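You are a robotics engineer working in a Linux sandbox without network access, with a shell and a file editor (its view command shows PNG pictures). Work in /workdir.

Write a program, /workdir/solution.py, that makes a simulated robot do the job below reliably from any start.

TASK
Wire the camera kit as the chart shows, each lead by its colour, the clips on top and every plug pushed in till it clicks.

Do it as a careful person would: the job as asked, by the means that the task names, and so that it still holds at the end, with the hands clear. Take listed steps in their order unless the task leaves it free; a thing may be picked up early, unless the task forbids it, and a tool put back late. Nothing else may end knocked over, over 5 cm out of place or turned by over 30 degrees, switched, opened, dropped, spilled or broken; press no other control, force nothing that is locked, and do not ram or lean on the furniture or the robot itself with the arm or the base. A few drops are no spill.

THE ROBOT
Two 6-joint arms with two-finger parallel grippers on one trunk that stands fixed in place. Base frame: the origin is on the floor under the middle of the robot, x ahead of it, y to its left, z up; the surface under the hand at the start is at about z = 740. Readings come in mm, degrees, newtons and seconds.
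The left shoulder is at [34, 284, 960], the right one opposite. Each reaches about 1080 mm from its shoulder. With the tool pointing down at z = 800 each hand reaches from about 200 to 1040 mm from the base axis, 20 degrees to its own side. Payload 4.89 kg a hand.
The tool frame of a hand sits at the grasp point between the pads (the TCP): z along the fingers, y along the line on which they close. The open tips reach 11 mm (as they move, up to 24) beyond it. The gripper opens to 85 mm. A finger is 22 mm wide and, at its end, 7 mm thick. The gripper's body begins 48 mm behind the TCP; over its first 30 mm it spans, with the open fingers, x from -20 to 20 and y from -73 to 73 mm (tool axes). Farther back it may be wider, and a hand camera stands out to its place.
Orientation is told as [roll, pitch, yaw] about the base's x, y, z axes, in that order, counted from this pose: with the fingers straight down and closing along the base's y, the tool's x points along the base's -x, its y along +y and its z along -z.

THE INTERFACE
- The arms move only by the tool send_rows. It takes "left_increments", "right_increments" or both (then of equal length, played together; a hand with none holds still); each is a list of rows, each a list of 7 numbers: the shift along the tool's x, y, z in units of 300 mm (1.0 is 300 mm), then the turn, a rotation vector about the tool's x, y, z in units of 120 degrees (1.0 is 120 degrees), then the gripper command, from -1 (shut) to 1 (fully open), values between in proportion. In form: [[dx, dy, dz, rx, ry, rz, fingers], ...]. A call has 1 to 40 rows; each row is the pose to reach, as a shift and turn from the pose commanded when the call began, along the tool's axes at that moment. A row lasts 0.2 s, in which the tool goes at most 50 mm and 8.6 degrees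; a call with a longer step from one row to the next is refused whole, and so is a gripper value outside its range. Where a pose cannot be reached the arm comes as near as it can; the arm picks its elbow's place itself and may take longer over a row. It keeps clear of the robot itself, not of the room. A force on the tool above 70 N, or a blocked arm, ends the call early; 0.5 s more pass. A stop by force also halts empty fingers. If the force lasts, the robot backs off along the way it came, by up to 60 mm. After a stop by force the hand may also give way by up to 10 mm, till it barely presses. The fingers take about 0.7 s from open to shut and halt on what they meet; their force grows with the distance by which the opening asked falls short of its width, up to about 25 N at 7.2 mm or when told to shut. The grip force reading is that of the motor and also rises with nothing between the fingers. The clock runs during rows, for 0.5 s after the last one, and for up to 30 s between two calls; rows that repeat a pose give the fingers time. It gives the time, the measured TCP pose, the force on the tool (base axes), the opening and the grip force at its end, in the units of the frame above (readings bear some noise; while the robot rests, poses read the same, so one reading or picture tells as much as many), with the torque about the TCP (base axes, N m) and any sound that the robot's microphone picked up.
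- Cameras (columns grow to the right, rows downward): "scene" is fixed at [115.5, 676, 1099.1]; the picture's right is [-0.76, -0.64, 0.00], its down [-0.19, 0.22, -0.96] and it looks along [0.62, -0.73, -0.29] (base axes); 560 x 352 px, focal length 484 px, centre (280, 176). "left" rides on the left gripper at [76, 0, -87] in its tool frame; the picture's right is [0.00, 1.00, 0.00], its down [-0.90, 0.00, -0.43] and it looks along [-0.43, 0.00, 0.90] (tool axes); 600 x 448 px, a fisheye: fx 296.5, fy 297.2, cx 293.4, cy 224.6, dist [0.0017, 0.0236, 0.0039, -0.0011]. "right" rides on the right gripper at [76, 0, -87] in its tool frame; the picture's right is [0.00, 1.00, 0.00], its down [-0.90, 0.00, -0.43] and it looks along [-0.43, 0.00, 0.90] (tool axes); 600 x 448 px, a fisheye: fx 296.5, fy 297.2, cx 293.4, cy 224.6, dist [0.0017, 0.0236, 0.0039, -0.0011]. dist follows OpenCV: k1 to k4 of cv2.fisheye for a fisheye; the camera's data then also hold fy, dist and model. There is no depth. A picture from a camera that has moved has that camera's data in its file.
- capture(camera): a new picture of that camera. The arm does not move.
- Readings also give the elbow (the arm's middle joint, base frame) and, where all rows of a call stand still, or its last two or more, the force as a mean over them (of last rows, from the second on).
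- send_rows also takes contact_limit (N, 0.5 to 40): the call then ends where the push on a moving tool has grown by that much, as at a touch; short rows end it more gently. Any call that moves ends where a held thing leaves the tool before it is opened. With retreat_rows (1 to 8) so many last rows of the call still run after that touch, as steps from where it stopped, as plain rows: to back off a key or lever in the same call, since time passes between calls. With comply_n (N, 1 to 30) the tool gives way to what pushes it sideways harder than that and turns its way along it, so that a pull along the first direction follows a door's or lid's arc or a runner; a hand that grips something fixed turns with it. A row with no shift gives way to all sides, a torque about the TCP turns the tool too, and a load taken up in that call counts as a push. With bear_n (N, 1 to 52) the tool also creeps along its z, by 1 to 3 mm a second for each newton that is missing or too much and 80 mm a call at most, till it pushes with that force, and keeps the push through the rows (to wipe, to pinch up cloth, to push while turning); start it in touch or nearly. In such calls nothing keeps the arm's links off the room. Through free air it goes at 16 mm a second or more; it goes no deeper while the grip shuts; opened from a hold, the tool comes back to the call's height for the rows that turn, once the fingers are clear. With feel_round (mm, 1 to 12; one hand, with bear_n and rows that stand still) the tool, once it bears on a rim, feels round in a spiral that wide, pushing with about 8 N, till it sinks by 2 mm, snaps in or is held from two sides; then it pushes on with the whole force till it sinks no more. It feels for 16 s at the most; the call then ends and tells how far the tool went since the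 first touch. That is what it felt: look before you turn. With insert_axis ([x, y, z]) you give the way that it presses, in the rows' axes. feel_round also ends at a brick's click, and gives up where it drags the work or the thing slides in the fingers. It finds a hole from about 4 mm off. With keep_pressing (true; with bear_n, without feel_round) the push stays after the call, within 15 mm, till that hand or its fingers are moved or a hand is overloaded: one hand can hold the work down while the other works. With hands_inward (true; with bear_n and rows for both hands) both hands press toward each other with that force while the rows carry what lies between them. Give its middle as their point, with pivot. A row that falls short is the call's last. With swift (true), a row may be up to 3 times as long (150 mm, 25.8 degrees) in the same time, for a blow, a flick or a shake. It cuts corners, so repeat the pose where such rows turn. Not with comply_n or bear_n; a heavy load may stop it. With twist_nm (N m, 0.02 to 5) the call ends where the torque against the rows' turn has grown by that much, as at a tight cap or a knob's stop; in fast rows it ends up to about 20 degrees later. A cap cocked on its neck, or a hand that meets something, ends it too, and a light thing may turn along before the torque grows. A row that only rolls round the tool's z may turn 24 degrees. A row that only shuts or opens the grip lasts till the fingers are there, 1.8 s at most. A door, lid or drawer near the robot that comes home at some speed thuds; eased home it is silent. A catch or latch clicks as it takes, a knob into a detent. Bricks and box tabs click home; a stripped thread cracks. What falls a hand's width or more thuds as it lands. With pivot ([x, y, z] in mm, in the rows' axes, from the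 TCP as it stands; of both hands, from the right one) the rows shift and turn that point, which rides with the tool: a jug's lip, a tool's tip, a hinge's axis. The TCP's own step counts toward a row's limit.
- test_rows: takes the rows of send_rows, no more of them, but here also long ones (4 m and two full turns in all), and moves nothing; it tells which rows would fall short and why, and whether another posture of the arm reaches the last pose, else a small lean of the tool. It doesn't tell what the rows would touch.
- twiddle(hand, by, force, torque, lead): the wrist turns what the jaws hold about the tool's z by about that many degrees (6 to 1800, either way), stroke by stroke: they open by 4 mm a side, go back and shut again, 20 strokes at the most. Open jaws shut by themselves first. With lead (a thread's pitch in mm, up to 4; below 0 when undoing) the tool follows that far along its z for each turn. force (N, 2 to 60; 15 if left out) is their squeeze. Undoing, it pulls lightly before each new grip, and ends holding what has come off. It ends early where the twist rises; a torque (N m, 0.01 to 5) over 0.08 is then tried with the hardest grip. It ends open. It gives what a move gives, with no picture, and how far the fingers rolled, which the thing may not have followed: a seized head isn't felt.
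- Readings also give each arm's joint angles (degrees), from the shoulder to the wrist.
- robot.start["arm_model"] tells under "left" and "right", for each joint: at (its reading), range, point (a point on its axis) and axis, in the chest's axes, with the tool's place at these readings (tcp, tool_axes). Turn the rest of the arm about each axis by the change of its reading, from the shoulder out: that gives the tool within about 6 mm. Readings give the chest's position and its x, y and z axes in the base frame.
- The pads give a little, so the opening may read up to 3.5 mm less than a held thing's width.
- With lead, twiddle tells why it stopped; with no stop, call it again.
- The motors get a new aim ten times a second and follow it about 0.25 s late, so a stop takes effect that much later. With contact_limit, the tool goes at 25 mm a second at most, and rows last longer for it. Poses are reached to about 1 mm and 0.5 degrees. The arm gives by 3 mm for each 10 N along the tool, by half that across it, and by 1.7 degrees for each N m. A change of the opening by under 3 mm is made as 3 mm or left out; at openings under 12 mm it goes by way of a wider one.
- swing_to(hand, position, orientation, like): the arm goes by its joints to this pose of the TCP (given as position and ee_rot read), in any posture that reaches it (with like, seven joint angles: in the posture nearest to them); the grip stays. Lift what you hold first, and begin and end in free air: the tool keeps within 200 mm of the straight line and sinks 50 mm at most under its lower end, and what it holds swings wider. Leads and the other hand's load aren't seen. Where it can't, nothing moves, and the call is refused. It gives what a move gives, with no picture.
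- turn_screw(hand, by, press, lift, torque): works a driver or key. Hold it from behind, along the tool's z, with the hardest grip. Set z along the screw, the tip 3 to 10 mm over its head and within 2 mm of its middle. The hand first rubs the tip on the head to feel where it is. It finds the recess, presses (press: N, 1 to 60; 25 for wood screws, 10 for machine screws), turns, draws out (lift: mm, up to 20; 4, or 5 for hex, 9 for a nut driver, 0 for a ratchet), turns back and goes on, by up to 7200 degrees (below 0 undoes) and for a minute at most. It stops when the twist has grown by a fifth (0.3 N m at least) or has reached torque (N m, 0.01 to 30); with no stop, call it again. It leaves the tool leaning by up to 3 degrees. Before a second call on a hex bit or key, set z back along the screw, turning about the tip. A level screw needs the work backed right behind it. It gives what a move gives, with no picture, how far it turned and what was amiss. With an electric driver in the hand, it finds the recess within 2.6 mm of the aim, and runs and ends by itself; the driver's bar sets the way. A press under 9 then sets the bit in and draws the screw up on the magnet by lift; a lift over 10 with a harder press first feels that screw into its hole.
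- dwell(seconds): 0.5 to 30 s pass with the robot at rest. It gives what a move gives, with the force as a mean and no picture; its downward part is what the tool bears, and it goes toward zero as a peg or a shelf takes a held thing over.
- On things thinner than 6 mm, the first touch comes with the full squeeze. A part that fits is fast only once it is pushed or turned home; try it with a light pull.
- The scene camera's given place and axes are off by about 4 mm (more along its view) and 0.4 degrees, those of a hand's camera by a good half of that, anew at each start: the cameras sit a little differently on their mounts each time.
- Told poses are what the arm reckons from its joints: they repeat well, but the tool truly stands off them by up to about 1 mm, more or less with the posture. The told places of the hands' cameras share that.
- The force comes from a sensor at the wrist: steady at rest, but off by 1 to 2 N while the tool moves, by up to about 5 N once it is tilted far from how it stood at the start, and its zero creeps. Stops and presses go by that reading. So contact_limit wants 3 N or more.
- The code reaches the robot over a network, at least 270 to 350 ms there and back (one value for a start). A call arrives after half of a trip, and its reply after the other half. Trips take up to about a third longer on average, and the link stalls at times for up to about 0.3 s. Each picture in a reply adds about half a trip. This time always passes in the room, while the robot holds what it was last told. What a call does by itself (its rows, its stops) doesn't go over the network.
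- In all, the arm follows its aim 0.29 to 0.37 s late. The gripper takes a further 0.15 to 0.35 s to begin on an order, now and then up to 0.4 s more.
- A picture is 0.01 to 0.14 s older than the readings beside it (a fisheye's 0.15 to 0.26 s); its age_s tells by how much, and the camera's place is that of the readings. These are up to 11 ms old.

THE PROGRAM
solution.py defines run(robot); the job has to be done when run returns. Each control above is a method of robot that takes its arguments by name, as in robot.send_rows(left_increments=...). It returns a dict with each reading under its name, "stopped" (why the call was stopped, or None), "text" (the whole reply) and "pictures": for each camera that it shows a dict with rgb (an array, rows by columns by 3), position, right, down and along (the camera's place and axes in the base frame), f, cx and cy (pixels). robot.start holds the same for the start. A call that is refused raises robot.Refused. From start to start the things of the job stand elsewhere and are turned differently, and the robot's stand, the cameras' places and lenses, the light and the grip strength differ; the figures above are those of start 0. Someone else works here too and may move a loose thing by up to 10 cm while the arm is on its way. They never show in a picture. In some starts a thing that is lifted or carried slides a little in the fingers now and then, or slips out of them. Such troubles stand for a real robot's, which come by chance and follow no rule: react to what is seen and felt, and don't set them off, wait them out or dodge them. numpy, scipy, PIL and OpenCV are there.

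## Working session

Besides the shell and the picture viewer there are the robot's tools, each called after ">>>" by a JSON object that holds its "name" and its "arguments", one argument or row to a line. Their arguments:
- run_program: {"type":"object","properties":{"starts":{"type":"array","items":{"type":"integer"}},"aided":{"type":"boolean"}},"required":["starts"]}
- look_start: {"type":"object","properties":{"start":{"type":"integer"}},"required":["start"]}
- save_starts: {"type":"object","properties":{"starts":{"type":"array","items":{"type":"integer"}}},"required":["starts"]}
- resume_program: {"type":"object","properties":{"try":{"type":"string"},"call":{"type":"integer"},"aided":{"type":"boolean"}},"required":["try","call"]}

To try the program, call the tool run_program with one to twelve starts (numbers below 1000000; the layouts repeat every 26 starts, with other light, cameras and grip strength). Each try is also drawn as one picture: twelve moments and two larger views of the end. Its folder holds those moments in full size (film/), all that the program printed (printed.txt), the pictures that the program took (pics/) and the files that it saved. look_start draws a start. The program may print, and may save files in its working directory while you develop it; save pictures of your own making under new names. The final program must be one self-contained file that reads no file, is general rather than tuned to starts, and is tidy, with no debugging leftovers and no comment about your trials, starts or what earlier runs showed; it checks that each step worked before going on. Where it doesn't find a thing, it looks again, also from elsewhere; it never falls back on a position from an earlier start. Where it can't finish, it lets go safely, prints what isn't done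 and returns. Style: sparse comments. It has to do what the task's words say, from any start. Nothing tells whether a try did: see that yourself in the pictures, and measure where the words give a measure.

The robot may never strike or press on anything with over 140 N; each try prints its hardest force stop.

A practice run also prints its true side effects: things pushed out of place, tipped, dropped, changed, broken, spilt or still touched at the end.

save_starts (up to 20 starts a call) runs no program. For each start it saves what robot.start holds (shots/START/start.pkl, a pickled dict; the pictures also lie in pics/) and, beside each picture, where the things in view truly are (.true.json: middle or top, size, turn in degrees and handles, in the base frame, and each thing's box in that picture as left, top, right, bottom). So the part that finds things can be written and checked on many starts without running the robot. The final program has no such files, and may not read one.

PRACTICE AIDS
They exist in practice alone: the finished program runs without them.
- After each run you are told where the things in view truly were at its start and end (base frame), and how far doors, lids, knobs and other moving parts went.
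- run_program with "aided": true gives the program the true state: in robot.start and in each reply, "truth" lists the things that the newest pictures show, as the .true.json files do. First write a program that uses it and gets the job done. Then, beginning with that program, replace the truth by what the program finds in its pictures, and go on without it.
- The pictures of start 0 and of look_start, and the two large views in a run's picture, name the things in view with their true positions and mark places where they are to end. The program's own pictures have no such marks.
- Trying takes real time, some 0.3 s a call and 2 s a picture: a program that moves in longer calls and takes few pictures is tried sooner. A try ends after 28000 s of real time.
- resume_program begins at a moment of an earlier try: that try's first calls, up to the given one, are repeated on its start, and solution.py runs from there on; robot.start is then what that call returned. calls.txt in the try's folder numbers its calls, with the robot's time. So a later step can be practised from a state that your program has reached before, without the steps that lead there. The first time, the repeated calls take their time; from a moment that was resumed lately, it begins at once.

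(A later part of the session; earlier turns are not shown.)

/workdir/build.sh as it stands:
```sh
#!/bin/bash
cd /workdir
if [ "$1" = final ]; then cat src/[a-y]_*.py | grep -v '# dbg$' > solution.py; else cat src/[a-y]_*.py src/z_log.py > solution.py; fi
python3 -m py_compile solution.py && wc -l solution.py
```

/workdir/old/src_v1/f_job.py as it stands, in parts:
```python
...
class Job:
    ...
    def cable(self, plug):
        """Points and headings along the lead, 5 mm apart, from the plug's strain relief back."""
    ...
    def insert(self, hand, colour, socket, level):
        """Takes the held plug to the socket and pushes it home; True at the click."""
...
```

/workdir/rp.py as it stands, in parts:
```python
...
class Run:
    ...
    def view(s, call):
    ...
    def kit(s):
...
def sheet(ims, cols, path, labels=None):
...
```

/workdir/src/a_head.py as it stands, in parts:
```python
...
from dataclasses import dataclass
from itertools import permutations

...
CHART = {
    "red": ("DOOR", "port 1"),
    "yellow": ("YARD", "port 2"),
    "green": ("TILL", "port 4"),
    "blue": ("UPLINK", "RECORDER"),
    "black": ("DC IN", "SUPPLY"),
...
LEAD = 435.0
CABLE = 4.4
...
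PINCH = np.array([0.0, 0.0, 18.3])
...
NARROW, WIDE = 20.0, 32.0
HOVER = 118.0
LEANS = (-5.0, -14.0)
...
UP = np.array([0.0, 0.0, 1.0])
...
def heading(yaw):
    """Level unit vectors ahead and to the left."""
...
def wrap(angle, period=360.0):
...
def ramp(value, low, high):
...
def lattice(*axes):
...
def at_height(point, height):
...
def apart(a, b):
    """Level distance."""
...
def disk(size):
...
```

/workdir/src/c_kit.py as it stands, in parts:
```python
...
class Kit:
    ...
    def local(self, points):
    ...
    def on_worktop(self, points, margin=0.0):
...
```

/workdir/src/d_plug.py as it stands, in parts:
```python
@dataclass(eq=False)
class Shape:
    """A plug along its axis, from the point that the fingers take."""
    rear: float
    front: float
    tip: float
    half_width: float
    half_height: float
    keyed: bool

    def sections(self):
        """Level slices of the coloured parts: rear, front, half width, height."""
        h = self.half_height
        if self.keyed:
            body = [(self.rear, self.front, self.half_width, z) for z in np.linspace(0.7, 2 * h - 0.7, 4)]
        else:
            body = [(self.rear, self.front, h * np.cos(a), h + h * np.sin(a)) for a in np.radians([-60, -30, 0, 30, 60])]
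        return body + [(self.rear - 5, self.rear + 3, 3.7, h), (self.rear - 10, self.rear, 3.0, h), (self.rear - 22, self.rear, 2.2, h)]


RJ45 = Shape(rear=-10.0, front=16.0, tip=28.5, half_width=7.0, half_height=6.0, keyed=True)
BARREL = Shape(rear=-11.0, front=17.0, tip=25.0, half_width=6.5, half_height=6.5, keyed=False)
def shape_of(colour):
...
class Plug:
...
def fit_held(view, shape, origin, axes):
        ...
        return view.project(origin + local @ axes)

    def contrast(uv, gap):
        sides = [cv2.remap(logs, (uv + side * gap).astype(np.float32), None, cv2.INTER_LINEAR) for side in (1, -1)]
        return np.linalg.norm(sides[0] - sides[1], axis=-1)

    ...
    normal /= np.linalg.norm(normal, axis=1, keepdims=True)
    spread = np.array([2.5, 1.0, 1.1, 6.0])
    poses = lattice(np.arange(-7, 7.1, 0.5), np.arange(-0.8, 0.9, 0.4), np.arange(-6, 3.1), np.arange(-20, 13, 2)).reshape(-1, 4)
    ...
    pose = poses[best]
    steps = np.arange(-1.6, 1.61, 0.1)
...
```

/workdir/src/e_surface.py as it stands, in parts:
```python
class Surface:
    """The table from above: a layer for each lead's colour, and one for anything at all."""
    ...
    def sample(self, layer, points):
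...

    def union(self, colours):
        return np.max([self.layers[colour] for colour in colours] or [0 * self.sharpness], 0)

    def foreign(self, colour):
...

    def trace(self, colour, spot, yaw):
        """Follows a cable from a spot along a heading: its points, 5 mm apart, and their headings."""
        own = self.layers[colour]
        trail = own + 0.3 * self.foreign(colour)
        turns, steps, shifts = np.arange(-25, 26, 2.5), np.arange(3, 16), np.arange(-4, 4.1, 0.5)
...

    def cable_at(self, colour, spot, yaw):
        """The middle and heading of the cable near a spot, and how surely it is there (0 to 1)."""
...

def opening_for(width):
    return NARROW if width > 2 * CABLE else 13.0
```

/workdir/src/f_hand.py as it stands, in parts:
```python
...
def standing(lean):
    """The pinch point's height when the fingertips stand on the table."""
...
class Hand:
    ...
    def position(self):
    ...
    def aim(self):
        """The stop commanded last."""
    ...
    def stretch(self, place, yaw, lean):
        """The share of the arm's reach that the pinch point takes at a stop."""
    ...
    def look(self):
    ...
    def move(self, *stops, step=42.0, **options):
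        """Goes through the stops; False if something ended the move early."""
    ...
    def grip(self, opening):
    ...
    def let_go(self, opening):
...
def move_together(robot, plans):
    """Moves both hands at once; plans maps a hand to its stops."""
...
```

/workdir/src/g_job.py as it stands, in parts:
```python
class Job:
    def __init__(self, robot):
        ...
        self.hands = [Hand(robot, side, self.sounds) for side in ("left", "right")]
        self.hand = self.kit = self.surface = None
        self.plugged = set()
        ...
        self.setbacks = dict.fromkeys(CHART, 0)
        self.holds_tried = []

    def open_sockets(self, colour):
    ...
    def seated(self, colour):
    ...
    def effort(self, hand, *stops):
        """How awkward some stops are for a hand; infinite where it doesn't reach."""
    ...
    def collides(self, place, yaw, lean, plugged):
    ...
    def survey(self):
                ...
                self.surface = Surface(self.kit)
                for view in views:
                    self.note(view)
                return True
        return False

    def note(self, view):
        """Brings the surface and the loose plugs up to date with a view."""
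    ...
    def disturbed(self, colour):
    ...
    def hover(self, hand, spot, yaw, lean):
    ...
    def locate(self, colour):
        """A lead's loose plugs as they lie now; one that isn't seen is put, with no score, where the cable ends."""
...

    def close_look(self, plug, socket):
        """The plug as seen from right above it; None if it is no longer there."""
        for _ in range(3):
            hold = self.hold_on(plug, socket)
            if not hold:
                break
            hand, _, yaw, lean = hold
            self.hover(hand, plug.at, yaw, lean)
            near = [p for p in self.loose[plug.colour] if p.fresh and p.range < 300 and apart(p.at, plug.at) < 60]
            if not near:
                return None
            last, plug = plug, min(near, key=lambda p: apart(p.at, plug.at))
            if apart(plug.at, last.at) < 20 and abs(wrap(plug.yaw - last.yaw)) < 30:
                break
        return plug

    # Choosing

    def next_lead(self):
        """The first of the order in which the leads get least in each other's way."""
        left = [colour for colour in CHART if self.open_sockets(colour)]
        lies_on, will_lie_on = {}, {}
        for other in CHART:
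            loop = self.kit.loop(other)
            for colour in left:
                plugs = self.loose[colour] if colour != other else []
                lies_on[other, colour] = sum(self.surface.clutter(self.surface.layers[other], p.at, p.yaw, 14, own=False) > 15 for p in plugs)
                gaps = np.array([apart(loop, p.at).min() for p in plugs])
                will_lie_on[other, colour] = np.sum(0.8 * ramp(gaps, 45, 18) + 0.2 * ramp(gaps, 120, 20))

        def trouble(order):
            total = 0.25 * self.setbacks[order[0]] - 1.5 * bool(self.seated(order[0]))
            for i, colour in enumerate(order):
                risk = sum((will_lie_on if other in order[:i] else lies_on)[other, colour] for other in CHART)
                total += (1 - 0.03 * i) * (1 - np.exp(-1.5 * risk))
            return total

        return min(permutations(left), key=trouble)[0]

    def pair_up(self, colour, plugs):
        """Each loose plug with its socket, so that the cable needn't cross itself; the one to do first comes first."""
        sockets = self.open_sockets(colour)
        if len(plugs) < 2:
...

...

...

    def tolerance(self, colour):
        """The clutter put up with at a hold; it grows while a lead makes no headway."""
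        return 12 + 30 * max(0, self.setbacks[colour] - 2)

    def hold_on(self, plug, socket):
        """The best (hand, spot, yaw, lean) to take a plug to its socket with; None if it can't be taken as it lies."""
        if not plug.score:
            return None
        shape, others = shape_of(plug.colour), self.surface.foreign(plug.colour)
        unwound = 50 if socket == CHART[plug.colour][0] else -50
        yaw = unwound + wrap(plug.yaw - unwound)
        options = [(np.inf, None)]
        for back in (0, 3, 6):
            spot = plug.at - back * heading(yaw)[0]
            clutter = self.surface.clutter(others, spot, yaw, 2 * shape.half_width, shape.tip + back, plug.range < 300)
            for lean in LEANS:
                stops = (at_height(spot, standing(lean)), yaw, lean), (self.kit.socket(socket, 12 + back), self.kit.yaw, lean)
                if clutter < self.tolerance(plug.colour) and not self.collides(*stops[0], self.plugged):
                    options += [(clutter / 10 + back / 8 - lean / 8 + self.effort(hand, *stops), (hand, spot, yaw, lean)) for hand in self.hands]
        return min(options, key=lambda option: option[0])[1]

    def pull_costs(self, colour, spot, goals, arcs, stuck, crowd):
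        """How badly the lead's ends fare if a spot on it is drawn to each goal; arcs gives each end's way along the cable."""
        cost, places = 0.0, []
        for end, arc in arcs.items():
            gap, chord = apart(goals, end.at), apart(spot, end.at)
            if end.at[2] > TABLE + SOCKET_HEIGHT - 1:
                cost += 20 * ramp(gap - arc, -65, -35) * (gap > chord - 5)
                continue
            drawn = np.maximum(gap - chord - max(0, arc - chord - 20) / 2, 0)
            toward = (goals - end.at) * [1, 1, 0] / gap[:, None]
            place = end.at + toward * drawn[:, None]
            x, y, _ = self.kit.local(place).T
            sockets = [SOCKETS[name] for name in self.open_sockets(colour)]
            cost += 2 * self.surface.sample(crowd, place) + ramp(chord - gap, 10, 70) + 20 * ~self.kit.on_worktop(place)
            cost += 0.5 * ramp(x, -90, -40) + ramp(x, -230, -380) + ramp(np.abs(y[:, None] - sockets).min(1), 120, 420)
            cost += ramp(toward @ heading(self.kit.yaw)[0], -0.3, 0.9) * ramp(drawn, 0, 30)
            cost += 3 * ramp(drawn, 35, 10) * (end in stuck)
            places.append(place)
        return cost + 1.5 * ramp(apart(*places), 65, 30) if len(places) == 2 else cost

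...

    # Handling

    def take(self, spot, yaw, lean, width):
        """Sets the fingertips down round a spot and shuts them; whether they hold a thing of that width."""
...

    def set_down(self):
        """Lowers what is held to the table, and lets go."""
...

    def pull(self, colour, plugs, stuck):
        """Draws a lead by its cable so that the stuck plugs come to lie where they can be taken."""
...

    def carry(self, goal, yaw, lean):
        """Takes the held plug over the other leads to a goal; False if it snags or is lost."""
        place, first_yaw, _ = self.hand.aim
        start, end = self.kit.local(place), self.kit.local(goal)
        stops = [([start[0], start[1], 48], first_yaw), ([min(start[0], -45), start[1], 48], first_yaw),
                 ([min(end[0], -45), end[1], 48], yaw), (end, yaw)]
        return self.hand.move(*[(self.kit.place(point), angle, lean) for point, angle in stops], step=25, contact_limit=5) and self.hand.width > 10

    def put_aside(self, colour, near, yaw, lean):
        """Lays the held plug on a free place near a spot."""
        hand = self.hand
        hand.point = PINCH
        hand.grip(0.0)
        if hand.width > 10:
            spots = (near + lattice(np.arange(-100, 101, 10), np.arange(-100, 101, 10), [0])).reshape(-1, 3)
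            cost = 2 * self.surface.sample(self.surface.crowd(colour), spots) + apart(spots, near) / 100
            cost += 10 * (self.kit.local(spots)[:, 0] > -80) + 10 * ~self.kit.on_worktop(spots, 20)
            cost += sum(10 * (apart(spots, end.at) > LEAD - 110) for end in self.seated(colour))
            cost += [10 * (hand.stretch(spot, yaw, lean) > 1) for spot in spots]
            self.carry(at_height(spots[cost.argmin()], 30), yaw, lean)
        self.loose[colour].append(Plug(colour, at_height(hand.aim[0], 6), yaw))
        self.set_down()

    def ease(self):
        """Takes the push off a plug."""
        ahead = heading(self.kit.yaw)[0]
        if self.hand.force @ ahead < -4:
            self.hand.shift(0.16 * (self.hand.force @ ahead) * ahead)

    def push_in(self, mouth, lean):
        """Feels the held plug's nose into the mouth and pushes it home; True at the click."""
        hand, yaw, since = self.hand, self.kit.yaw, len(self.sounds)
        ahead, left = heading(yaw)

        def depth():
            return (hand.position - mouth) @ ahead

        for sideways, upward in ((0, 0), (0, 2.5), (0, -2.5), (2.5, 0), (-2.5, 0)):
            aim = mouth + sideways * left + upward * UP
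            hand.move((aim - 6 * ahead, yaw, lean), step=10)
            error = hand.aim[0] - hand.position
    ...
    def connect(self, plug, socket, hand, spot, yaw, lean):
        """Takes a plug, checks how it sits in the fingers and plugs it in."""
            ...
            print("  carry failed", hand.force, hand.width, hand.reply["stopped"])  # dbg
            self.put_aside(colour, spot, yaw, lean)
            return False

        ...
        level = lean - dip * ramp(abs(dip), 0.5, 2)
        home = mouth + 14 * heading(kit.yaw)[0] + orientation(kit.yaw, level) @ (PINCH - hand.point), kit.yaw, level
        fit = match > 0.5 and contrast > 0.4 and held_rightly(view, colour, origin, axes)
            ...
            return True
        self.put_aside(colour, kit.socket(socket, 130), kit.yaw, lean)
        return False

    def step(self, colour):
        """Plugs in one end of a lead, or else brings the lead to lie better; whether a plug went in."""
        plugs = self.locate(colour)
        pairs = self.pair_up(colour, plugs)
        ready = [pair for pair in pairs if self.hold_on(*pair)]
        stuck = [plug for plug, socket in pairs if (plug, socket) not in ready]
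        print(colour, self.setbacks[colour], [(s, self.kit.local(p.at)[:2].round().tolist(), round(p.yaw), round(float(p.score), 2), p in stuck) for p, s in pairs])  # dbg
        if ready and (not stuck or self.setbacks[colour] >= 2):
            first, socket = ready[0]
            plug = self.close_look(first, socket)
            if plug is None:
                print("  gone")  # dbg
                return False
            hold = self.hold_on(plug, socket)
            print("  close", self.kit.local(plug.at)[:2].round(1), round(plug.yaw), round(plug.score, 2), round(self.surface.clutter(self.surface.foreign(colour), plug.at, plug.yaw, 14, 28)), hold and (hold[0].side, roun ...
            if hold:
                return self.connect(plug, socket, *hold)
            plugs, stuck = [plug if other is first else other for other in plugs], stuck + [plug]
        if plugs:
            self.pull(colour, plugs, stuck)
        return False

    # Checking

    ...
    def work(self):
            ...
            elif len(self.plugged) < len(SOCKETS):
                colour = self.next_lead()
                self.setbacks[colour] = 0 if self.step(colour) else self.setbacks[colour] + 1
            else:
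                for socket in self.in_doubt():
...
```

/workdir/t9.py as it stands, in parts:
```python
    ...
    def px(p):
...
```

```bash
cd /workdir && sed -i 's/spread = np.array(\[2.5, 1.0, 1.1, 6.0\])/spread = np.array([2.5, 1.0, 0.45, 6.0])/' src/d_plug.py && python3 t11.py && python3 t5.py
```

```text
014_start4 14 left red prior err [-0.6  0.1 -1. ] fit err [-0.5  0.1 -0.2] dip -1.6 0 cam [ 74.8   2.8 -81.4]
014_start4 32 left red prior err [-0.4  0.5 -1. ] fit err [-0.   0.5 -0.6] dip -1.0 -1 cam [ 74.8   2.8 -81.4]
014_start4 61 left yellow prior err [-1.2  0.2 -0.6] fit err [-0.3  0.2  0.7] dip -1.5 -1 cam [ 74.8   2.8 -81.4]
014_start4 77 left yellow prior err [-0.2  0.1 -1.1] fit err [-0.3  0.1  0.4] dip -1.5 -1 cam [ 74.8   2.8 -81.4]
014_start4 96 right black prior err [ 0.5 -0.3  0.1] fit err [-0.5 -0.3  0.4] dip -0.7 0 cam [ 77.2   0.9 -87.1]
014_start4 113 right blue prior err [ 0.9 -0.1  0.5] fit err [-1.  -0.1  2.4] dip -0.2 1 cam [ 77.2   0.9 -87.1]
014_start4 130 right blue prior err [ 0.9  0.5 -1. ] fit err [-0.5  0.5  0.5] dip -0.3 0 cam [ 77.2   0.9 -87.1]
014_start4 170 right green prior err [ 0.4  0.  -0. ] fit err [-0.4  0.2  1. ] dip -1.1 0 cam [ 77.2   0.9 -87.1]
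014_start4 189 left green prior err [ 0.9  0.3 -0.5] fit err [ 0.6  0.2 -0. ] dip -1.0 0 cam [ 74.8   2.8 -81.4]
014_start4 206 right black prior err [ 0.1 -0.4  0.4] fit err [-0.5 -0.4  0.9] dip -1.3 0 cam [ 77.2   0.9 -87.1]
014_start4 233 right black prior err [-0.1  0.5  0.1] fit err [-0.9  0.5  1. ] dip -2.0 0 cam [ 77.2   0.9 -87.1]
014_start8 14 left red prior err [-0.5  0.  -1.2] fit err [ 0.6  0.  -0.5] dip -1.3 0 cam [ 73.7   2.2 -87.6]
014_start8 34 left red prior err [-0.4 -0.2 -0.7] fit err [ 1.  -0.2 -0.3] dip -0.6 0 cam [ 73.7   2.2 -87.6]
014_start8 91 right black prior err [ 0.3 -0.6 -0.4] fit err [ 0.1 -0.6 -0.3] dip -0.3 0 cam [ 75.1   2.4 -86.1]
014_start8 106 right green prior err [-1.3 -0.7 -0.3] fit err [ 0.6 -0.7  0. ] dip -0.6 0 cam [ 75.1   2.4 -86.1]
014_start8 211 left yellow prior err [-1.8 -0.3 -0.1] fit err [ 0.4 -0.5  0.4] dip -0.9 0 cam [ 73.7   2.2 -87.6]
014_start8 290 right blue prior err [ 0.6 -0.5 -1. ] fit err [ 0.8 -0.4 -0.5] dip 0.1 0 cam [ 75.1   2.4 -86.1]
014_start8 308 right blue prior err [ 0.3 -0.6 -0.2] fit err [ 0.5 -0.6  0.2] dip -0.4 0 cam [ 75.1   2.4 -86.1]
014_start8 395 left green prior err [-0.4 -0.4 -0.6] fit err [ 0.2 -0.4  0.3] dip -0.5 0 cam [ 73.7   2.2 -87.6]
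014_start8 411 left yellow prior err [-0.5  0.1 -1.6] fit err [-0.2  0.   0.8] dip -3.9 -3 cam [ 73.7   2.2 -87.6]
014_start8 430 right black prior err [-0.  -0.6  0.4] fit err [-0.1 -0.5  0.4] dip -0.1 0 cam [ 75.1   2.4 -86.1]
014_start8 445 right black prior err [-0.5 -0.7  0.5] fit err [-0.3 -0.7  0.6] dip -0.5 0 cam [ 75.1   2.4 -86.1]
014_start8 460 right black prior err [-0.3  0.2  0.1] fit err [-0.4  0.2  0.2] dip -0.5 0 cam [ 75.1   2.4 -86.1]
014_start8 475 right black prior err [ 0.2 -0.2  0.2] fit err [ 0.4 -0.1  0.2] dip -0.3 0 cam [ 75.1   2.4 -86.1]
014_start8 490 right black prior err [ 0.2  0.3 -0. ] fit err [-0.   0.4 -0.1] dip 0.1 0 cam [ 75.1   2.4 -86.1]
010_start14 118 blue [-2.4  1.   0.8] -18.5 -16.2 0.75 True 1.1142602
010_start3 27 red [ 1.  -0.7 -0.4] 2.8 4.1 0.76 True 1.2057345
010_start3 29 red [ 1.  -0.2 -1.4] 2.8 4.2 0.82 True 0.71170807
010_start6 139 blue [-4.4 -1.3  3. ] -11.5 -12.0 0.73 True 1.2695265
010_start9 106 green [-0.5 -0.5  0. ] -4.3 -4.1 0.84 True 0.849288
True 210 bias [-0.11 -0.12 -0.32 -0.22] sd [0.65 0.57 0.73 0.77] match [0.68 0.7  0.81] clip [0.37 0.5  0.53 0.75] 0.22
009_start1 118 black [-0.4  1.  -1.9] 2.5 0.0 0.65 True 0.5037923
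010_start3 199 black [-0.6  0.1 -1.1] 3.4 3.8 0.67 True 0.5300114
010_start3 201 black [-0.3 -0.7 -0.6] 2.0 3.8 0.71 True 0.6609044
010_start9 167 black [ 0.4 -0.   0.1] -4.8 -4.8 0.84 True 0.66740966
False 58 bias [-0.32 -0.08  0.15 -0.18] sd [0.51 0.63 0.69 0.95] match [0.63 0.67 0.78] clip [0.08 0.22 0.23 0.59] 0.22
```

```bash
cd /workdir && cp -r src old/src_v2 && python3 - <<'EOF'
import re
p='src/e_surface.py'; s=open(p).read()
a=s.index('    def union(self'); b=s.index('    def trace(self')
s=s[:a]+'''    def obstacles(self, colours):
        """Two layers of some leads: all of them, and their plugs alone."""
        layers = [ramp(self.layers[colour], 0.35, 0.7) for colour in colours]
        return np.max(layers, 0), np.max([cv2.morphologyEx(layer, cv2.MORPH_OPEN, disk(7)) for layer in layers], 0)

    def crowd(self, colour):
        """A layer that grows from 0 to 1 toward the other leads."""
        taken = cv2.GaussianBlur(self.obstacles(all_but(colour))[0], (0, 0), 1.0) > 0.4
        gap = cv2.distanceTransform((~taken).astype(np.uint8), cv2.DIST_L2, 3) * self.CELL
        return ramp(gap, 42, 12).astype(np.float32)

    def clutter(self, obstacles, spot, yaw, width, ahead=12.5, own=False):
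        """The areas (mm2) of what bars a hold, and of cables under the fingertips; own counts the lead itself among those."""
        side = opening_for(width) / 2 + 9
        grid = lattice(np.arange(-12.5, ahead), np.arange(-side, side + 0.1))
        points, across = spot + grid @ np.array(heading(yaw)), np.abs(grid[..., 1])
        leads, plugs = (self.sample(layer, points) for layer in obstacles)
        anything = self.sample(self.layers["things"], points) * (across > width / 2 + 6) * own
        between = across < 4.5
        beside = ~between & (grid[..., 0] < 13)
        return np.array([(leads * between + plugs * beside).sum(), (np.maximum(leads, anything) * beside).sum()])

    def lies_over(self, upper, lower):
        """Whether one lead shows in a gap of another."""
        below = ramp(self.layers[lower], 0.35, 0.7)
        gaps = cv2.GaussianBlur(below, (0, 0), 3.5) * (1 - below) * ramp(self.layers[upper], 0.35, 0.7)
        return gaps

'''+s[b:]
s=s.replace("trail = own + 0.3 * self.foreign(colour)","trail = own + 0.3 * np.max([self.layers[other] for other in all_but(colour)], 0)")
s=s.replace('''def opening_for(width):''','''def all_but(colour):
    return [other for other in CHART if other != colour]


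def opening_for(width):''')
open(p,'w').write(s)
EOF
cat t9.py; grep -n "" runs/014_start8/say.txt | sed -n 1,3p; python3 - <<'EOF'
import os; os.chdir('/workdir')
import sys; sys.path.insert(0,'/workdir')
from rp import *
r=Run('014_start8')
print([(c, r.kit.local(r.view(c).origin).round().tolist()) for c in r.calls[:14]])
EOF
```

```text
"""Draws the surface after the given captures."""
from rp import *
import sys
COL={'red':(255,40,40),'yellow':(255,220,0),'green':(0,200,0),'blue':(40,120,255),'black':(255,255,255)}
def draw(job):
    S=job.surface; im=np.zeros(S.sharpness.shape+(3,),np.float32)+25*(S.sharpness>0)[...,None]+60*S.layers['things'][...,None]
    for c,v in COL.items(): im=im*(1-S.layers[c][...,None])+S.layers[c][...,None]*v
    im=np.ascontiguousarray(np.clip(im,0,255).astype(np.uint8))
    def px(p):
        i=(job.kit.local(p)[:2]-WORKTOP[0]+30)/S.CELL; return int(i[1]),int(i[0])
    for c in CHART:
        for p in job.loose[c]:
            cv2.circle(im,px(p.at),12,(255,0,255),1); cv2.line(im,px(p.at),px(p.at+35*heading(p.yaw)[0]),(255,0,255))
    return im[::-1,::-1]
if __name__=='__main__':
    ims=[]
    for a in sys.argv[1:]:
        n,_,cs=a.partition(':'); r=Run(n); job=Job(r); job.kit=r.kit; job.surface=Surface(job.kit)
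        for c in ([int(x) for x in cs.split(',')] if cs else r.calls[:2]): job.note(r.view(c))
        ims.append(draw(job)); print(n, job.kit)
        for colour in CHART:
            for p,s in job.pair_up(colour, job.loose[colour]):
                if not job.hold_on(p,s):
                    print(' ',colour,s,round(job.surface.clutter(job.surface.foreign(colour),p.at,p.yaw,14,28)), job.collides(at_height(p.at,7),p.yaw,-5,[]), [(round(h.stretch(at_height(p.at,7),p.yaw,-14),3), round(h.stretch(job.kit.socket(s,12),0,-14),3)) for h in job.hands])
    sheet(ims,2,'v/s.png',sys.argv[1:])
1:[6] red 0 [('port 1', [-60.0, -61.0], -8, 0.89, False), ('DOOR', [-35.0, 65.0], -11, 0.89, False)]
2:[8]   close [-58.5 -60.3] -11 0.88 0 ('left', 0, -5.0)
3:[12]   take 0.1 14.0
[(2, [-295.0, 227.0, 345.0]), (3, [-292.0, -234.0, 344.0]), (6, [-254.0, 4.0, 391.0]), (8, [-132.0, -48.0, 217.0]), (14, [-132.0, 2.0, 127.0]), (24, [-255.0, 35.0, 390.0]), (26, [-225.0, 206.0, 390.0]), (28, [-106.0, 86.0, 216.0]), (34, [-132.0, 296.0, 127.0]), (42, [-316.0, 70.0, 390.0]), (44, [-396.0, 104.0, 224.0]), (54, [-277.0, -23.0, 391.0]), (56, [-273.0, 83.0, 216.0]), (58, [-394.0, 25.0, 224.0])]
```

```bash
cd /workdir && python3 - <<'EOF'
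p='src/e_surface.py'; s=open(p).read()
a=s.index('    def lies_over(self'); b=s.index('    def trace(self')
s=s[:a]+'''    def covers(self, upper, lower, spots):
        """Whether one lead lies across the traced cable of another."""
        fine = np.linspace(spots[:-1], spots[1:], 4)
        return np.any(self.sample(self.layers[upper], fine) - self.sample(self.layers[lower], fine) > 0.5)

'''+s[b:]
open(p,'w').write(s)

p='src/g_job.py'; s=open(p).read()
s=s.replace("        self.holds_tried = []\n","        self.chance = np.random.default_rng(0)\n")
s=s.replace('''                for view in views:
                    self.note(view)
                return True
''','''                move_together(self.robot, {hand: [(self.kit.place([-250, 190 * hand.sign - 70, 285]), self.kit.yaw, 0)] for hand in self.hands})
                for view in views + [hand.look() for hand in self.hands]:
                    self.note(view)
                return True
''')

a=s.index('    def close_look(self'); b=s.index('    # Choosing')
s=s[:a]+'''    def close_look(self, plug, socket):
        """The plug as seen from right above it; None if it is no longer there."""
        for _ in range(3):
            yaw = unwound(plug, socket)
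            stops = [(at_height(plug.at, HOVER), angle, LEANS[0]) for angle in (yaw, wrap(yaw, 180), self.kit.yaw)]
            views = [(hand, plug.at, *stop[1:]) for stop in stops for hand in sorted(self.hands, key=lambda hand: self.effort(hand, stop))
                     if hand.stretch(*stop) < 1.05]
            self.hover(*(self.hold_on(plug, socket) or views[0]))
            near = [p for p in self.loose[plug.colour] if p.fresh and p.range < 300 and apart(p.at, plug.at) < 60]
            if not near:
                return None
            last, plug = plug, min(near, key=lambda p: apart(p.at, plug.at))
            if apart(plug.at, last.at) < 20 and abs(wrap(plug.yaw - last.yaw)) < 30:
                break
        return plug

'''+s[b:]

a=s.index('    def next_lead(self'); b=s.index('    def pair_up(self')
s=s[:a]+'''    def next_lead(self):
        """The first of the order in which the leads get least in each other's way."""
        left = [colour for colour in CHART if self.open_sockets(colour)]
        traces = {colour: [self.trace(plug)[0] for plug in self.loose[colour]] for colour in left}
        if_later, if_earlier = {}, {}
        for other in CHART:
            loop, obstacles = self.kit.loop(other), self.surface.obstacles([other])
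            for colour in set(left) - {other}:
                plugs = self.loose[colour]
                if_later[other, colour] = 0.6 * sum(self.surface.clutter(obstacles, p.at, p.yaw, 14, 28).sum() > 15 for p in plugs)
                if_later[other, colour] += 0.5 * any(self.surface.covers(other, colour, spots) for spots in traces[colour])
                gaps = np.array([apart(loop, p.at).min() for p in plugs])
                if_earlier[other, colour] = np.sum(0.5 * ramp(gaps, 45, 18) + 0.15 * ramp(gaps, 120, 20))

        def trouble(order):
            total = 0.25 * max(0, self.setbacks[order[0]] - 2) - 1.5 * bool(self.seated(order[0])) - 0.5 * (order[0] == self.lead)
            for i, colour in enumerate(order):
                total += (1 - 0.03 * i) * sum((if_earlier if other in order[:i] else if_later)[other, colour] for other in all_but(colour))
            return total

        print("order", min(permutations(left), key=trouble), {k: round(float(v), 1) for k, v in if_later.items() if v > 0})  # dbg
        return min(permutations(left), key=trouble)[0]

'''+s[b:]
s=s.replace("self.hand = self.kit = self.surface = None","self.hand = self.lead = self.kit = self.surface = None")
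s=s.replace('''                colour = self.next_lead()
                self.setbacks[colour] = 0 if self.step(colour) else self.setbacks[colour] + 1
''','''                self.lead = self.next_lead()
                self.setbacks[self.lead] = 0 if self.step(self.lead) else self.setbacks[self.lead] + 1
''')

a=s.index('    def tolerance(self'); b=s.index('    # Handling')
s=s[:a]+'''    def tolerance(self, colour):
        """The clutter put up with at a hold; it grows while a lead makes no headway."""
        return 12 + 10 * max(0, self.setbacks[colour] - 3)

    def hold_on(self, plug, socket):
        """The best (hand, spot, yaw, lean) to take a plug to its socket with; None if it can't be taken as it lies."""
        if not plug.score:
            return None
        shape, yaw = shape_of(plug.colour), unwound(plug, socket)
        obstacles = self.surface.obstacles(all_but(plug.colour))
        options = [(np.inf, None)]
        for back in (0, 3, 6):
            spot = plug.at - back * heading(yaw)[0]
            clutter = self.surface.clutter(obstacles, spot, yaw, 2 * shape.half_width, shape.tip + back, plug.range < 300).sum()
            for lean in LEANS:
                stops = (at_height(spot, standing(lean)), yaw, lean), (self.kit.socket(socket, 12 + back), self.kit.yaw, lean)
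                if clutter < self.tolerance(plug.colour) and not self.collides(*stops[0], self.plugged):
                    options += [(clutter / 10 + back / 8 - lean / 8 + self.effort(hand, *stops), (hand, spot, yaw, lean)) for hand in self.hands]
        return min(options, key=lambda option: option[0])[1]

    def place_costs(self, plug, socket, yaw):
        """Places round a plug, and how badly it would lie at each with that yaw."""
        places = (plug.at + lattice(*[np.arange(-160, 161, 8)] * 2, [0])).reshape(-1, 3)
        crowd, x = self.surface.crowd(plug.colour), self.kit.local(places)[:, 0]
        cost = sum(1.5 * self.surface.sample(crowd, places + ahead * heading(yaw)[0]) for ahead in (-10, 15))
        cost += apart(places, plug.at) / 200 + apart(places, self.kit.socket(socket)) / 500
        cost += 4 * ramp(x, -90, -50) + 20 * ~self.kit.on_worktop(places, 25)
        for end in self.seated(plug.colour):
            cost += 20 * ramp(apart(places, end.at), LEAD - 130, LEAD - 60)
        for end in self.loose[plug.colour] + self.seated(plug.colour):
            if apart(end.at, plug.at) > 10:
                cost += 2 * ramp(apart(places, end.at), 90, 35)
        return places, cost

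    def holds_along(self, plug):
        """Where a lead may be taken to move a plug: (way back from it, spot, yaw, width, whether over other cables)."""
        colour, obstacles = plug.colour, self.surface.obstacles(all_but(plug.colour))
        holds = [(back, plug.at - back * heading(plug.yaw)[0], plug.yaw, 2 * shape_of(colour).half_width)
                 for back in (0, 7, 14, -8, -15, -22) if plug.score]
        spots, yaws = self.trace(plug)
        holds += [(20 + 5 * i, spots[i], yaws[i] + 180, CABLE) for i in range(3, min(len(spots) - 2, 50), 2)
                  if self.surface.sample(self.surface.layers[colour], spots[i - 2:i + 3]).mean() > 0.45]
        for back, spot, yaw, width in holds:
            barred, cables = self.surface.clutter(obstacles, spot, yaw, width, own=width > CABLE and plug.range < 300)
            if barred + cables * (width == CABLE) < self.tolerance(colour):
                yield back, spot, yaw, width, width > CABLE and cables > 8

    def plan_shift(self, plug, socket):
        """The best hand, hold, goal and turn to bring a plug to a free place with; None if the lead can't be taken."""
        yaw = unwound(plug, socket) - self.kit.yaw
        turn = np.clip(np.clip(yaw, -30, 30) - yaw, -100, 100)
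        turned, straight_on = (self.place_costs(plug, socket, plug.yaw + angle) for angle in (turn, 0))
        options = []
        for hold in self.holds_along(plug):
            back, spot, _, _, raised = hold
            near = back <= 55
            places, cost = turned if near else straight_on
            moves = places - plug.at
            goals = places + Rotation.from_euler("z", turn * near, degrees=True).apply(spot - plug.at)
            rearward = moves @ (spot - plug.at) / max(back, 1) if not near else -moves @ heading(plug.yaw)[0]
            cost = cost + abs(back) / 80 + 0.4 * raised + 2 * ramp(apart(places, plug.at), 25, 10)
            cost += 0.6 * ramp(rearward, 0, 120) if near else 1 + 20 * (rearward < 0.8 * apart(places, plug.at))
            cost += sum(20 * (apart(goals, end.at) > LEAD - back - 70) for end in self.seated(plug.colour))
            cost += self.chance.uniform(0, 0.3 * self.setbacks[plug.colour])
            options += [(cost[i], hold, goals[i], turn * near) for i in np.argsort(cost)[:12:3] if cost[i] < 20]
        for cost, (back, spot, way, width, raised), goal, turn in sorted(options, key=lambda option: option[0]):  # dbg
        #for _, (back, spot, way, width, raised), goal, turn in sorted(options, key=lambda option: option[0]):
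            for yaw, lean in product(sorted((wrap(way), wrap(way + 180)), key=lambda yaw: abs(yaw + turn / 2)), (0, LEANS[1])):
                stops = (at_height(spot, standing(lean)), yaw, lean), (at_height(goal, standing(lean)), yaw + turn, lean)
                hand = min(self.hands, key=lambda hand: self.effort(hand, *stops))
                if self.effort(hand, *stops) < np.inf and not any(self.collides(*stop, self.plugged) for stop in stops):
                    print("  pull plan", plug.colour, self.kit.local(spot)[:2].round(), round(yaw), (goal - spot)[:2].round(), "back", back, "turn", round(turn), "raised", raised, "cost", round(cost, 2), len(options))  # dbg
                    slide = -np.clip(2 * back, 0, 45) * heading(way)[0]
                    return Shift(hand, spot, yaw, lean, width, raised, slide, goal, turn)
        return None

'''+s[b:]

a=s.index('    def take(self'); b=s.index('    def set_down(self')
s=s[:a]+'''    def take(self, spot, yaw, lean, width, raised=False):
        """Shuts the fingertips round a spot, just over the table or over cables; whether they hold a thing of that width."""
        hand, low = self.hand, at_height(spot, standing(lean))
        hand.opening = opening_for(width)
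        hand.move((at_height(spot, HOVER - 25), yaw, lean), (low + 20 * UP, yaw, lean), step=28)
        touched = not hand.move((low + (CABLE + 0.6 if raised else -5) * UP, yaw, lean), step=4, contact_limit=5)
        height = hand.position[2] - low[2]
        if height < 2.2 + CABLE * (width > CABLE):
            if touched:
                hand.move((low + (height + 0.8) * UP, yaw, lean))
            hand.grip(0.0)
            print("  take", round(height, 1), hand.width)  # dbg
            if width - 2.5 < hand.width < width + 1.3:
                return True
        print("  no hold", round(height, 1), hand.width)  # dbg
        hand.let_go(NARROW)
        return False

'''+s[b:]

a=s.index('    def pull(self'); b=s.index('    def ease(self')
s=s[:a]+'''    def carry(self, goal, yaw, lean):
        """Takes what is held over the other leads to a goal; False if it snags or is lost."""
        hand, width = self.hand, self.hand.width
        place, first_yaw, first_lean = hand.aim
        start, end = self.kit.local(place), self.kit.local(goal)
        leave, arrive = (np.array([min(point[0], -45), point[1], 48]) for point in (start, end))
        for height in np.linspace(np.clip(0.6 * apart(start, end), 48, 140), 48, 4):
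            arch = [(leave + share * (arrive - leave) + (height - 48) * UP, first_yaw + share * (yaw - first_yaw)) for share in (0.1, 0.85)]
            path = [([start[0], start[1], 48], first_yaw), (leave, first_yaw), *arch, (arrive, yaw), (end, yaw)]
            stops = [(self.kit.place(point), angle, lean) for point, angle in path]
            if max(hand.stretch(*stop) for stop in stops[2:4]) < 0.99:
                break
        return hand.move(*stops, step=25, contact_limit=6) and hand.width > width - 2.5

    def shift(self, plug, socket):
        """Brings a plug to lie where it can be taken, by a hold on it or on its cable."""
        plan = self.plan_shift(plug, socket)
        if not plan:
            print("  no pull")  # dbg
            return
        hand, spot, yaw = plan.hand, plan.spot, plan.yaw
        if plan.width == CABLE or hand is not self.hand:
            self.hover(hand, spot, yaw, plan.lean)
        if plan.width == CABLE:
            spot, yaw, sure = self.surface.cable_at(plug.colour, spot, yaw)
            clutter = self.surface.clutter(self.surface.obstacles(all_but(plug.colour)), spot, yaw, CABLE).sum()
            print("  cable", self.kit.local(spot)[:2].round(), round(yaw), round(sure, 2), round(clutter))  # dbg
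            if sure < 0.5 or clutter > 1.5 * self.tolerance(plug.colour):
                return
        if not self.take(spot, yaw, plan.lean, plan.width, plan.raised):
            return
        self.disturbed(plug.colour)
        start = hand.aim[0]
        if not (hand.move((start + 5 * UP, yaw, plan.lean), (start + plan.slide + 10 * UP, yaw, plan.lean), step=10, contact_limit=6)
                and self.carry(at_height(plan.goal, 25), yaw + plan.turn, plan.lean)):
            print("  pull stopped", hand.force, hand.reply["stopped"])  # dbg
            back = (start - hand.aim[0]) * [1, 1, 0]
            hand.shift(back * min(1, 25 / max(np.linalg.norm(back), 1)), step=10)
        plug.at = plug.at + (hand.aim[0] - start) * [1, 1, 0]
        self.set_down()

    def put_aside(self, plug, socket, lean):
        """Lays the held plug on a free place, near the one given with it."""
        hand = self.hand
        hand.point = PINCH
        hand.grip(0.0)
        if hand.width > 10:
            places, cost = self.place_costs(plug, socket, plug.yaw)
            cost += [20 * (hand.stretch(place, plug.yaw, lean) > 1) for place in places]
            self.carry(at_height(places[cost.argmin()], 25), plug.yaw, lean)
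        self.loose[plug.colour].append(Plug(plug.colour, at_height(hand.aim[0], 6), plug.yaw))
        self.set_down()

'''+s[b:]
s=s.replace("self.put_aside(colour, spot, yaw, lean)","self.put_aside(Plug(colour, plug.at, yaw), socket, lean)")
s=s.replace("self.put_aside(colour, kit.socket(socket, 130), kit.yaw, lean)","self.put_aside(Plug(colour, kit.socket(socket, 110), kit.yaw), socket, lean)")
s=s.replace("((0, 0), (0, 2.5), (0, -2.5), (2.5, 0), (-2.5, 0))","((0, 0.9), (0, 3), (0, -1.5), (2.5, 0.9), (-2.5, 0.9))")
s=s.replace("home = mouth + 14 * heading(kit.yaw)[0]","home = mouth + (shape.tip - shape.front) * heading(kit.yaw)[0]")

a=s.index('    def step(self'); b=s.index('    # Checking')
s=s[:a]+'''    def step(self, colour):
        """Plugs in one end of a lead, or else brings a plug to lie better; whether a plug went in."""
        pairs = self.pair_up(colour, self.locate(colour))
        print(colour, self.setbacks[colour], [(s, self.kit.local(p.at)[:2].round().tolist(), round(p.yaw), round(float(p.score), 2), bool(self.hold_on(p, s))) for p, s in pairs])  # dbg
        if not pairs:
            return False
        plug, socket = min(pairs, key=lambda pair: not self.hold_on(*pair))
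        if plug.score:
            plug = self.close_look(plug, socket)
            if plug is None:
                print("  gone")  # dbg
                return False
        hold = self.hold_on(plug, socket)
        print("  close", self.kit.local(plug.at)[:2].round(1), round(plug.yaw), round(plug.score, 2), self.surface.clutter(self.surface.obstacles(all_but(colour)), plug.at, plug.yaw, 14, 28, True).round(), hold and (hold[0].side, round(apart(hold[1], plug.at)), hold[3]))  # dbg
        if hold and self.setbacks[colour] % 4 != 3:
            return self.connect(plug, socket, *hold)
        self.shift(plug, socket)
        return False

'''+s[b:]
s='''@dataclass
class Shift:
    """How to move a lead: the hold, a first slide out from under things, and the goal and turn of the hand."""
    hand: Hand
    spot: np.ndarray
    yaw: float
    lean: float
    width: float
    raised: bool
    slide: np.ndarray
    goal: np.ndarray
    turn: float


def unwound(plug, socket):
    """The plug's yaw, counted so that turning it to its socket doesn't wind the cable."""
    outward = 50 if socket == CHART[plug.colour][0] else -50
    return outward + wrap(plug.yaw - outward)


'''+s
open(p,'w').write(s)
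p='src/a_head.py'; s=open(p).read()
s=s.replace("import permutations","import permutations, product")
open(p,'w').write(s)
EOF
grep -n "plan_pull" t8.py; sed -i "s/if len(job.loose\['green'\])==2: job.plan_pull.*/[job.plan_shift(p, s) for colour in CHART for p, s in job.pair_up(colour, job.loose[colour]) if not job.hold_on(p, s)]/" t8.py; ./build.sh; python3 t8.py 014_start8 010_start3 010_start5 010_start6
```

```text
17:    if len(job.loose['green'])==2: job.plan_pull('green', job.loose['green'], job.loose['green'][:1])
1334 solution.py
014_start8 {'red': [([-60.0, -61.0], -8, 0.89), ([-35.0, 65.0], -11, 0.89)], 'yellow': [([-215.0, 196.0], 29, 0.87), ([-180.0, 67.0], 26, 0.82)], 'green': [([-132.0, -116.0], 2, 0.9), ([-171.0, -4.0], -9, 0.88)], 'blue': [([-83.0, -182.0], 23, 0.89), ([-32.0, -299.0], 23, 0.88)], 'black': [([-118.0, -281.0], 5, 0.91), ([-104.0, -408.0], 4, 0.89)]}
order ('red', 'yellow', 'green', 'blue', 'black') {('red', 'yellow'): 0.6, ('red', 'green'): 0.5, ('yellow', 'green'): 0.5, ('blue', 'black'): 0.5}
 next red
   red [('port 1', True), ('DOOR', True)] [80, 80]
   yellow [('YARD', True), ('port 2', False)] [9, 24]
   green [('port 4', True), ('TILL', True)] [27, 24]
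   blue [('UPLINK', True), ('RECORDER', True)] [80, 80]
   black [('SUPPLY', True), ('DC IN', True)] [27, 33]
  pull plan yellow [-180.   67.] 26 [ 0. 40.] back 0 turn 0 raised True cost 1.05 24
 times 4.9 0.1 0.4 0.3
010_start3 {'red': [([-130.0, 44.0], 7, 0.91), ([-142.0, -96.0], 8, 0.89)], 'yellow': [([-188.0, 205.0], -5, 0.88), ([-173.0, 332.0], -5, 0.87)], 'green': [([-126.0, -31.0], 19, 0.89), ([-70.0, -145.0], 25, 0.89)], 'blue': [([-95.0, -182.0], 7, 0.87), ([-78.0, -313.0], 8, 0.85)], 'black': [([-181.0, -354.0], -18, 0.86), ([-140.0, -236.0], -13, 0.87)]}
order ('red', 'green', 'blue', 'yellow', 'black') {('red', 'green'): 0.5, ('red', 'black'): 0.5, ('yellow', 'black'): 0.5, ('green', 'black'): 0.5, ('green', 'blue'): 0.5, ('blue', 'green'): 0.5, ('blue', 'black'): 0.5}
 next red
   red [('port 1', True), ('DOOR', True)] [27, 29]
   yellow [('YARD', False), ('port 2', True)] [13, 22]
   green [('port 4', True), ('TILL', True)] [80, 80]
   blue [('UPLINK', False), ('RECORDER', True)] [35, 36]
   black [('DC IN', True), ('SUPPLY', True)] [15, 80]
  pull plan yellow [-173.  332.] -5 [ 48. -48.] back 0 turn 0 raised False cost 0.65 56
  pull plan blue [ -88. -181.] 7 [  8. -24.] back -8 turn 0 raised False cost 1.08 28
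 times 4.4 0.1 0.4 0.3
010_start5 {'red': [([-163.0, -34.0], -9, 0.9), ([-140.0, 88.0], -10, 0.86)], 'yellow': [([-134.0, 204.0], -30, 0.84), ([-72.0, 317.0], -29, 0.85)], 'green': [([-103.0, -58.0], 0, 0.89), ([-56.0, 66.0], -8, 0.88)], 'blue': [([-149.0, -199.0], 17, 0.88), ([-109.0, -321.0], 18, 0.87)], 'black': [([-95.0, -366.0], 17, 0.86), ([-51.0, -486.0], 16, 0.88)]}
order ('yellow', 'red', 'green', 'blue', 'black') {('red', 'green'): 0.5, ('yellow', 'red'): 0.6, ('yellow', 'green'): 0.5, ('green', 'red'): 0.6}
 next yellow
   red [('port 1', True), ('DOOR', False)] [80, 80]
   yellow [('port 2', True), ('YARD', True)] [80, 80]
   green [('TILL', True), ('port 4', True)] [80, 64]
   blue [('UPLINK', True), ('RECORDER', True)] [37, 46]
   black [('SUPPLY', True), ('DC IN', True)] [80, 80]
  pull plan red [-125.   86.] -10 [ 8. 32.] back -15 turn 0 raised False cost 0.81 100
 times 4.2 0.2 0.5 0.4
010_start6 {'red': [([-66.0, 38.0], 9, 0.9), ([-43.0, -87.0], 3, 0.89)], 'yellow': [([-134.0, 210.0], -25, 0.87), ([-77.0, 323.0], -26, 0.83)], 'green': [([-115.0, -245.0], -17, 0.89), ([-57.0, -128.0], -25, 0.89)], 'blue': [([-117.0, -299.0], 15, 0.87), ([-152.0, -155.0], 23, 0.86)], 'black': [([-110.0, -347.0], 13, 0.87), ([-80.0, -471.0], 12, 0.85)]}
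order ('yellow', 'red', 'green', 'blue', 'black') {('red', 'green'): 0.5, ('yellow', 'red'): 0.5, ('green', 'red'): 0.5, ('blue', 'green'): 0.5}
 next yellow
   red [('port 1', True), ('DOOR', True)] [28, 41]
   yellow [('port 2', True), ('YARD', True)] [22, 37]
   green [('TILL', True), ('port 4', True)] [28, 41]
   blue [('UPLINK', True), ('RECORDER', True)] [18, 22]
   black [('SUPPLY', True), ('DC IN', True)] [19, 27]
 times 4.4 0.1 0.3 0.2
```

```bash
cd /workdir && python3 - <<'EOF'
s=open('t9.py').read()
a=s.index("        for colour in CHART:\n            for p,s"); b=s.index("    sheet(ims")
s=s[:a]+s[b:]
s=s.replace("    return im[::-1,::-1]","""            for q in job.trace(p)[0]: im[px(q)[::-1]]=(255,0,255)
    return im[::-1,::-1]""").replace("    return im[::-1,::-1]","    return im[::-1,::-1]")
s=s.replace("for q in job.trace(p)[0]: im[px(q)[::-1]]=(255,0,255)","for q in job.trace(p)[0]: cv2.circle(im,px(q),0,(255,0,255))")
open('t9.py','w').write(s)
EOF
python3 t9.py 014_start8 010_start3 010_start5 010_start6
```

```text
014_start8 Kit(origin=array([829.5,  43.5, 740. ]), yaw=np.float64(-0.4))
010_start3 Kit(origin=array([829., 145., 740.]), yaw=np.float64(0.2))
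010_start5 Kit(origin=array([880.,  -7., 740.]), yaw=np.float64(-0.5))
010_start6 Kit(origin=array([781.5, 194. , 740. ]), yaw=np.float64(-0.30000000000000004))
```

View /workdir/v/s.png

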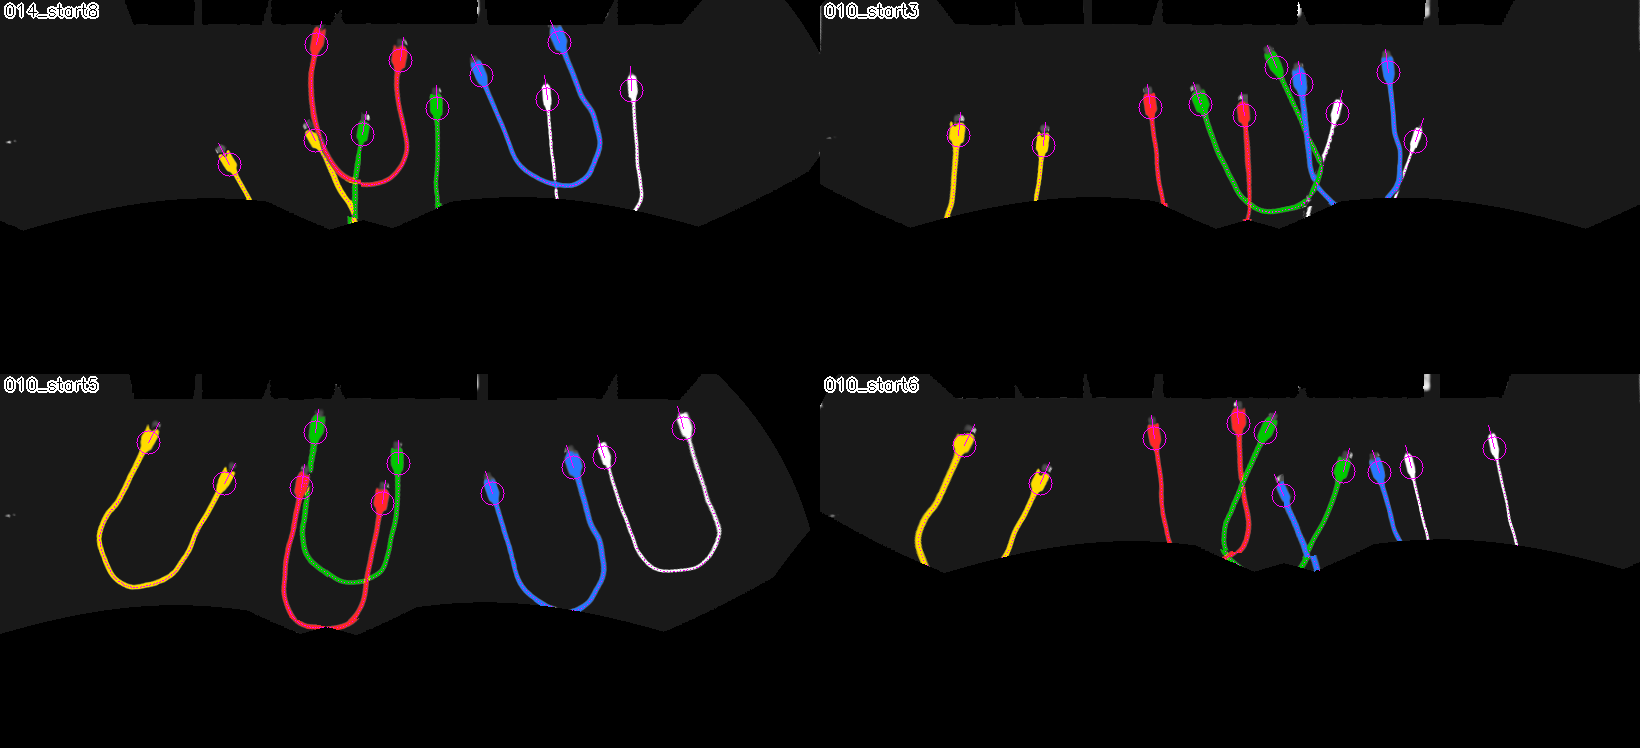

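```bash
cd /workdir && cat > t12.py <<'EOF'
from rp import *
import sys
r=Run(sys.argv[1]); job=Job(r); job.kit=r.kit; job.surface=Surface(job.kit)
for c in r.calls[:2]: job.note(r.view(c))
for col in CHART:
    for p in job.loose[col]:
        print(col, job.kit.local(p.at).round(), {o: job.surface.clutter(job.surface.obstacles([o]), p.at, p.yaw, 14, 28).round().tolist() for o in all_but(col)})
S=job.surface
sheet([np.dstack([(S.layers[c][::-1,::-1]*255).astype(np.uint8)]*3)[:220,100:700] for c in CHART],2,'v/s.png',list(CHART))
EOF
python3 t12.py 010_start3
```

```text
red [-130.   44.    6.] {'yellow': [0.0, 0.0], 'green': [0.0, 0.0], 'blue': [0.0, 0.0], 'black': [0.0, 0.0]}
red [-142.  -96.    6.] {'yellow': [0.0, 0.0], 'green': [0.0, 0.0], 'blue': [0.0, 0.0], 'black': [11.0, 0.0]}
yellow [-188.  205.    6.] {'red': [0.0, 0.0], 'green': [0.0, 0.0], 'blue': [0.0, 0.0], 'black': [0.0, 0.0]}
yellow [-173.  332.    6.] {'red': [0.0, 0.0], 'green': [0.0, 0.0], 'blue': [0.0, 0.0], 'black': [12.0, 0.0]}
green [-126.  -31.    6.] {'red': [0.0, 0.0], 'yellow': [0.0, 0.0], 'blue': [0.0, 0.0], 'black': [4.0, 0.0]}
green [ -70. -145.    6.] {'red': [0.0, 0.0], 'yellow': [0.0, 0.0], 'blue': [0.0, 0.0], 'black': [0.0, 0.0]}
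blue [ -95. -182.    6.] {'red': [0.0, 0.0], 'yellow': [0.0, 0.0], 'green': [0.0, 15.0], 'black': [0.0, 0.0]}
blue [ -78. -313.    6.] {'red': [0.0, 0.0], 'yellow': [0.0, 0.0], 'green': [0.0, 0.0], 'black': [0.0, 0.0]}
black [-181. -354.    6.] {'red': [0.0, 0.0], 'yellow': [0.0, 0.0], 'green': [0.0, 0.0], 'blue': [0.0, 1.0]}
black [-140. -236.    6.] {'red': [0.0, 0.0], 'yellow': [0.0, 0.0], 'green': [0.0, 0.0], 'blue': [0.0, 0.0]}
```

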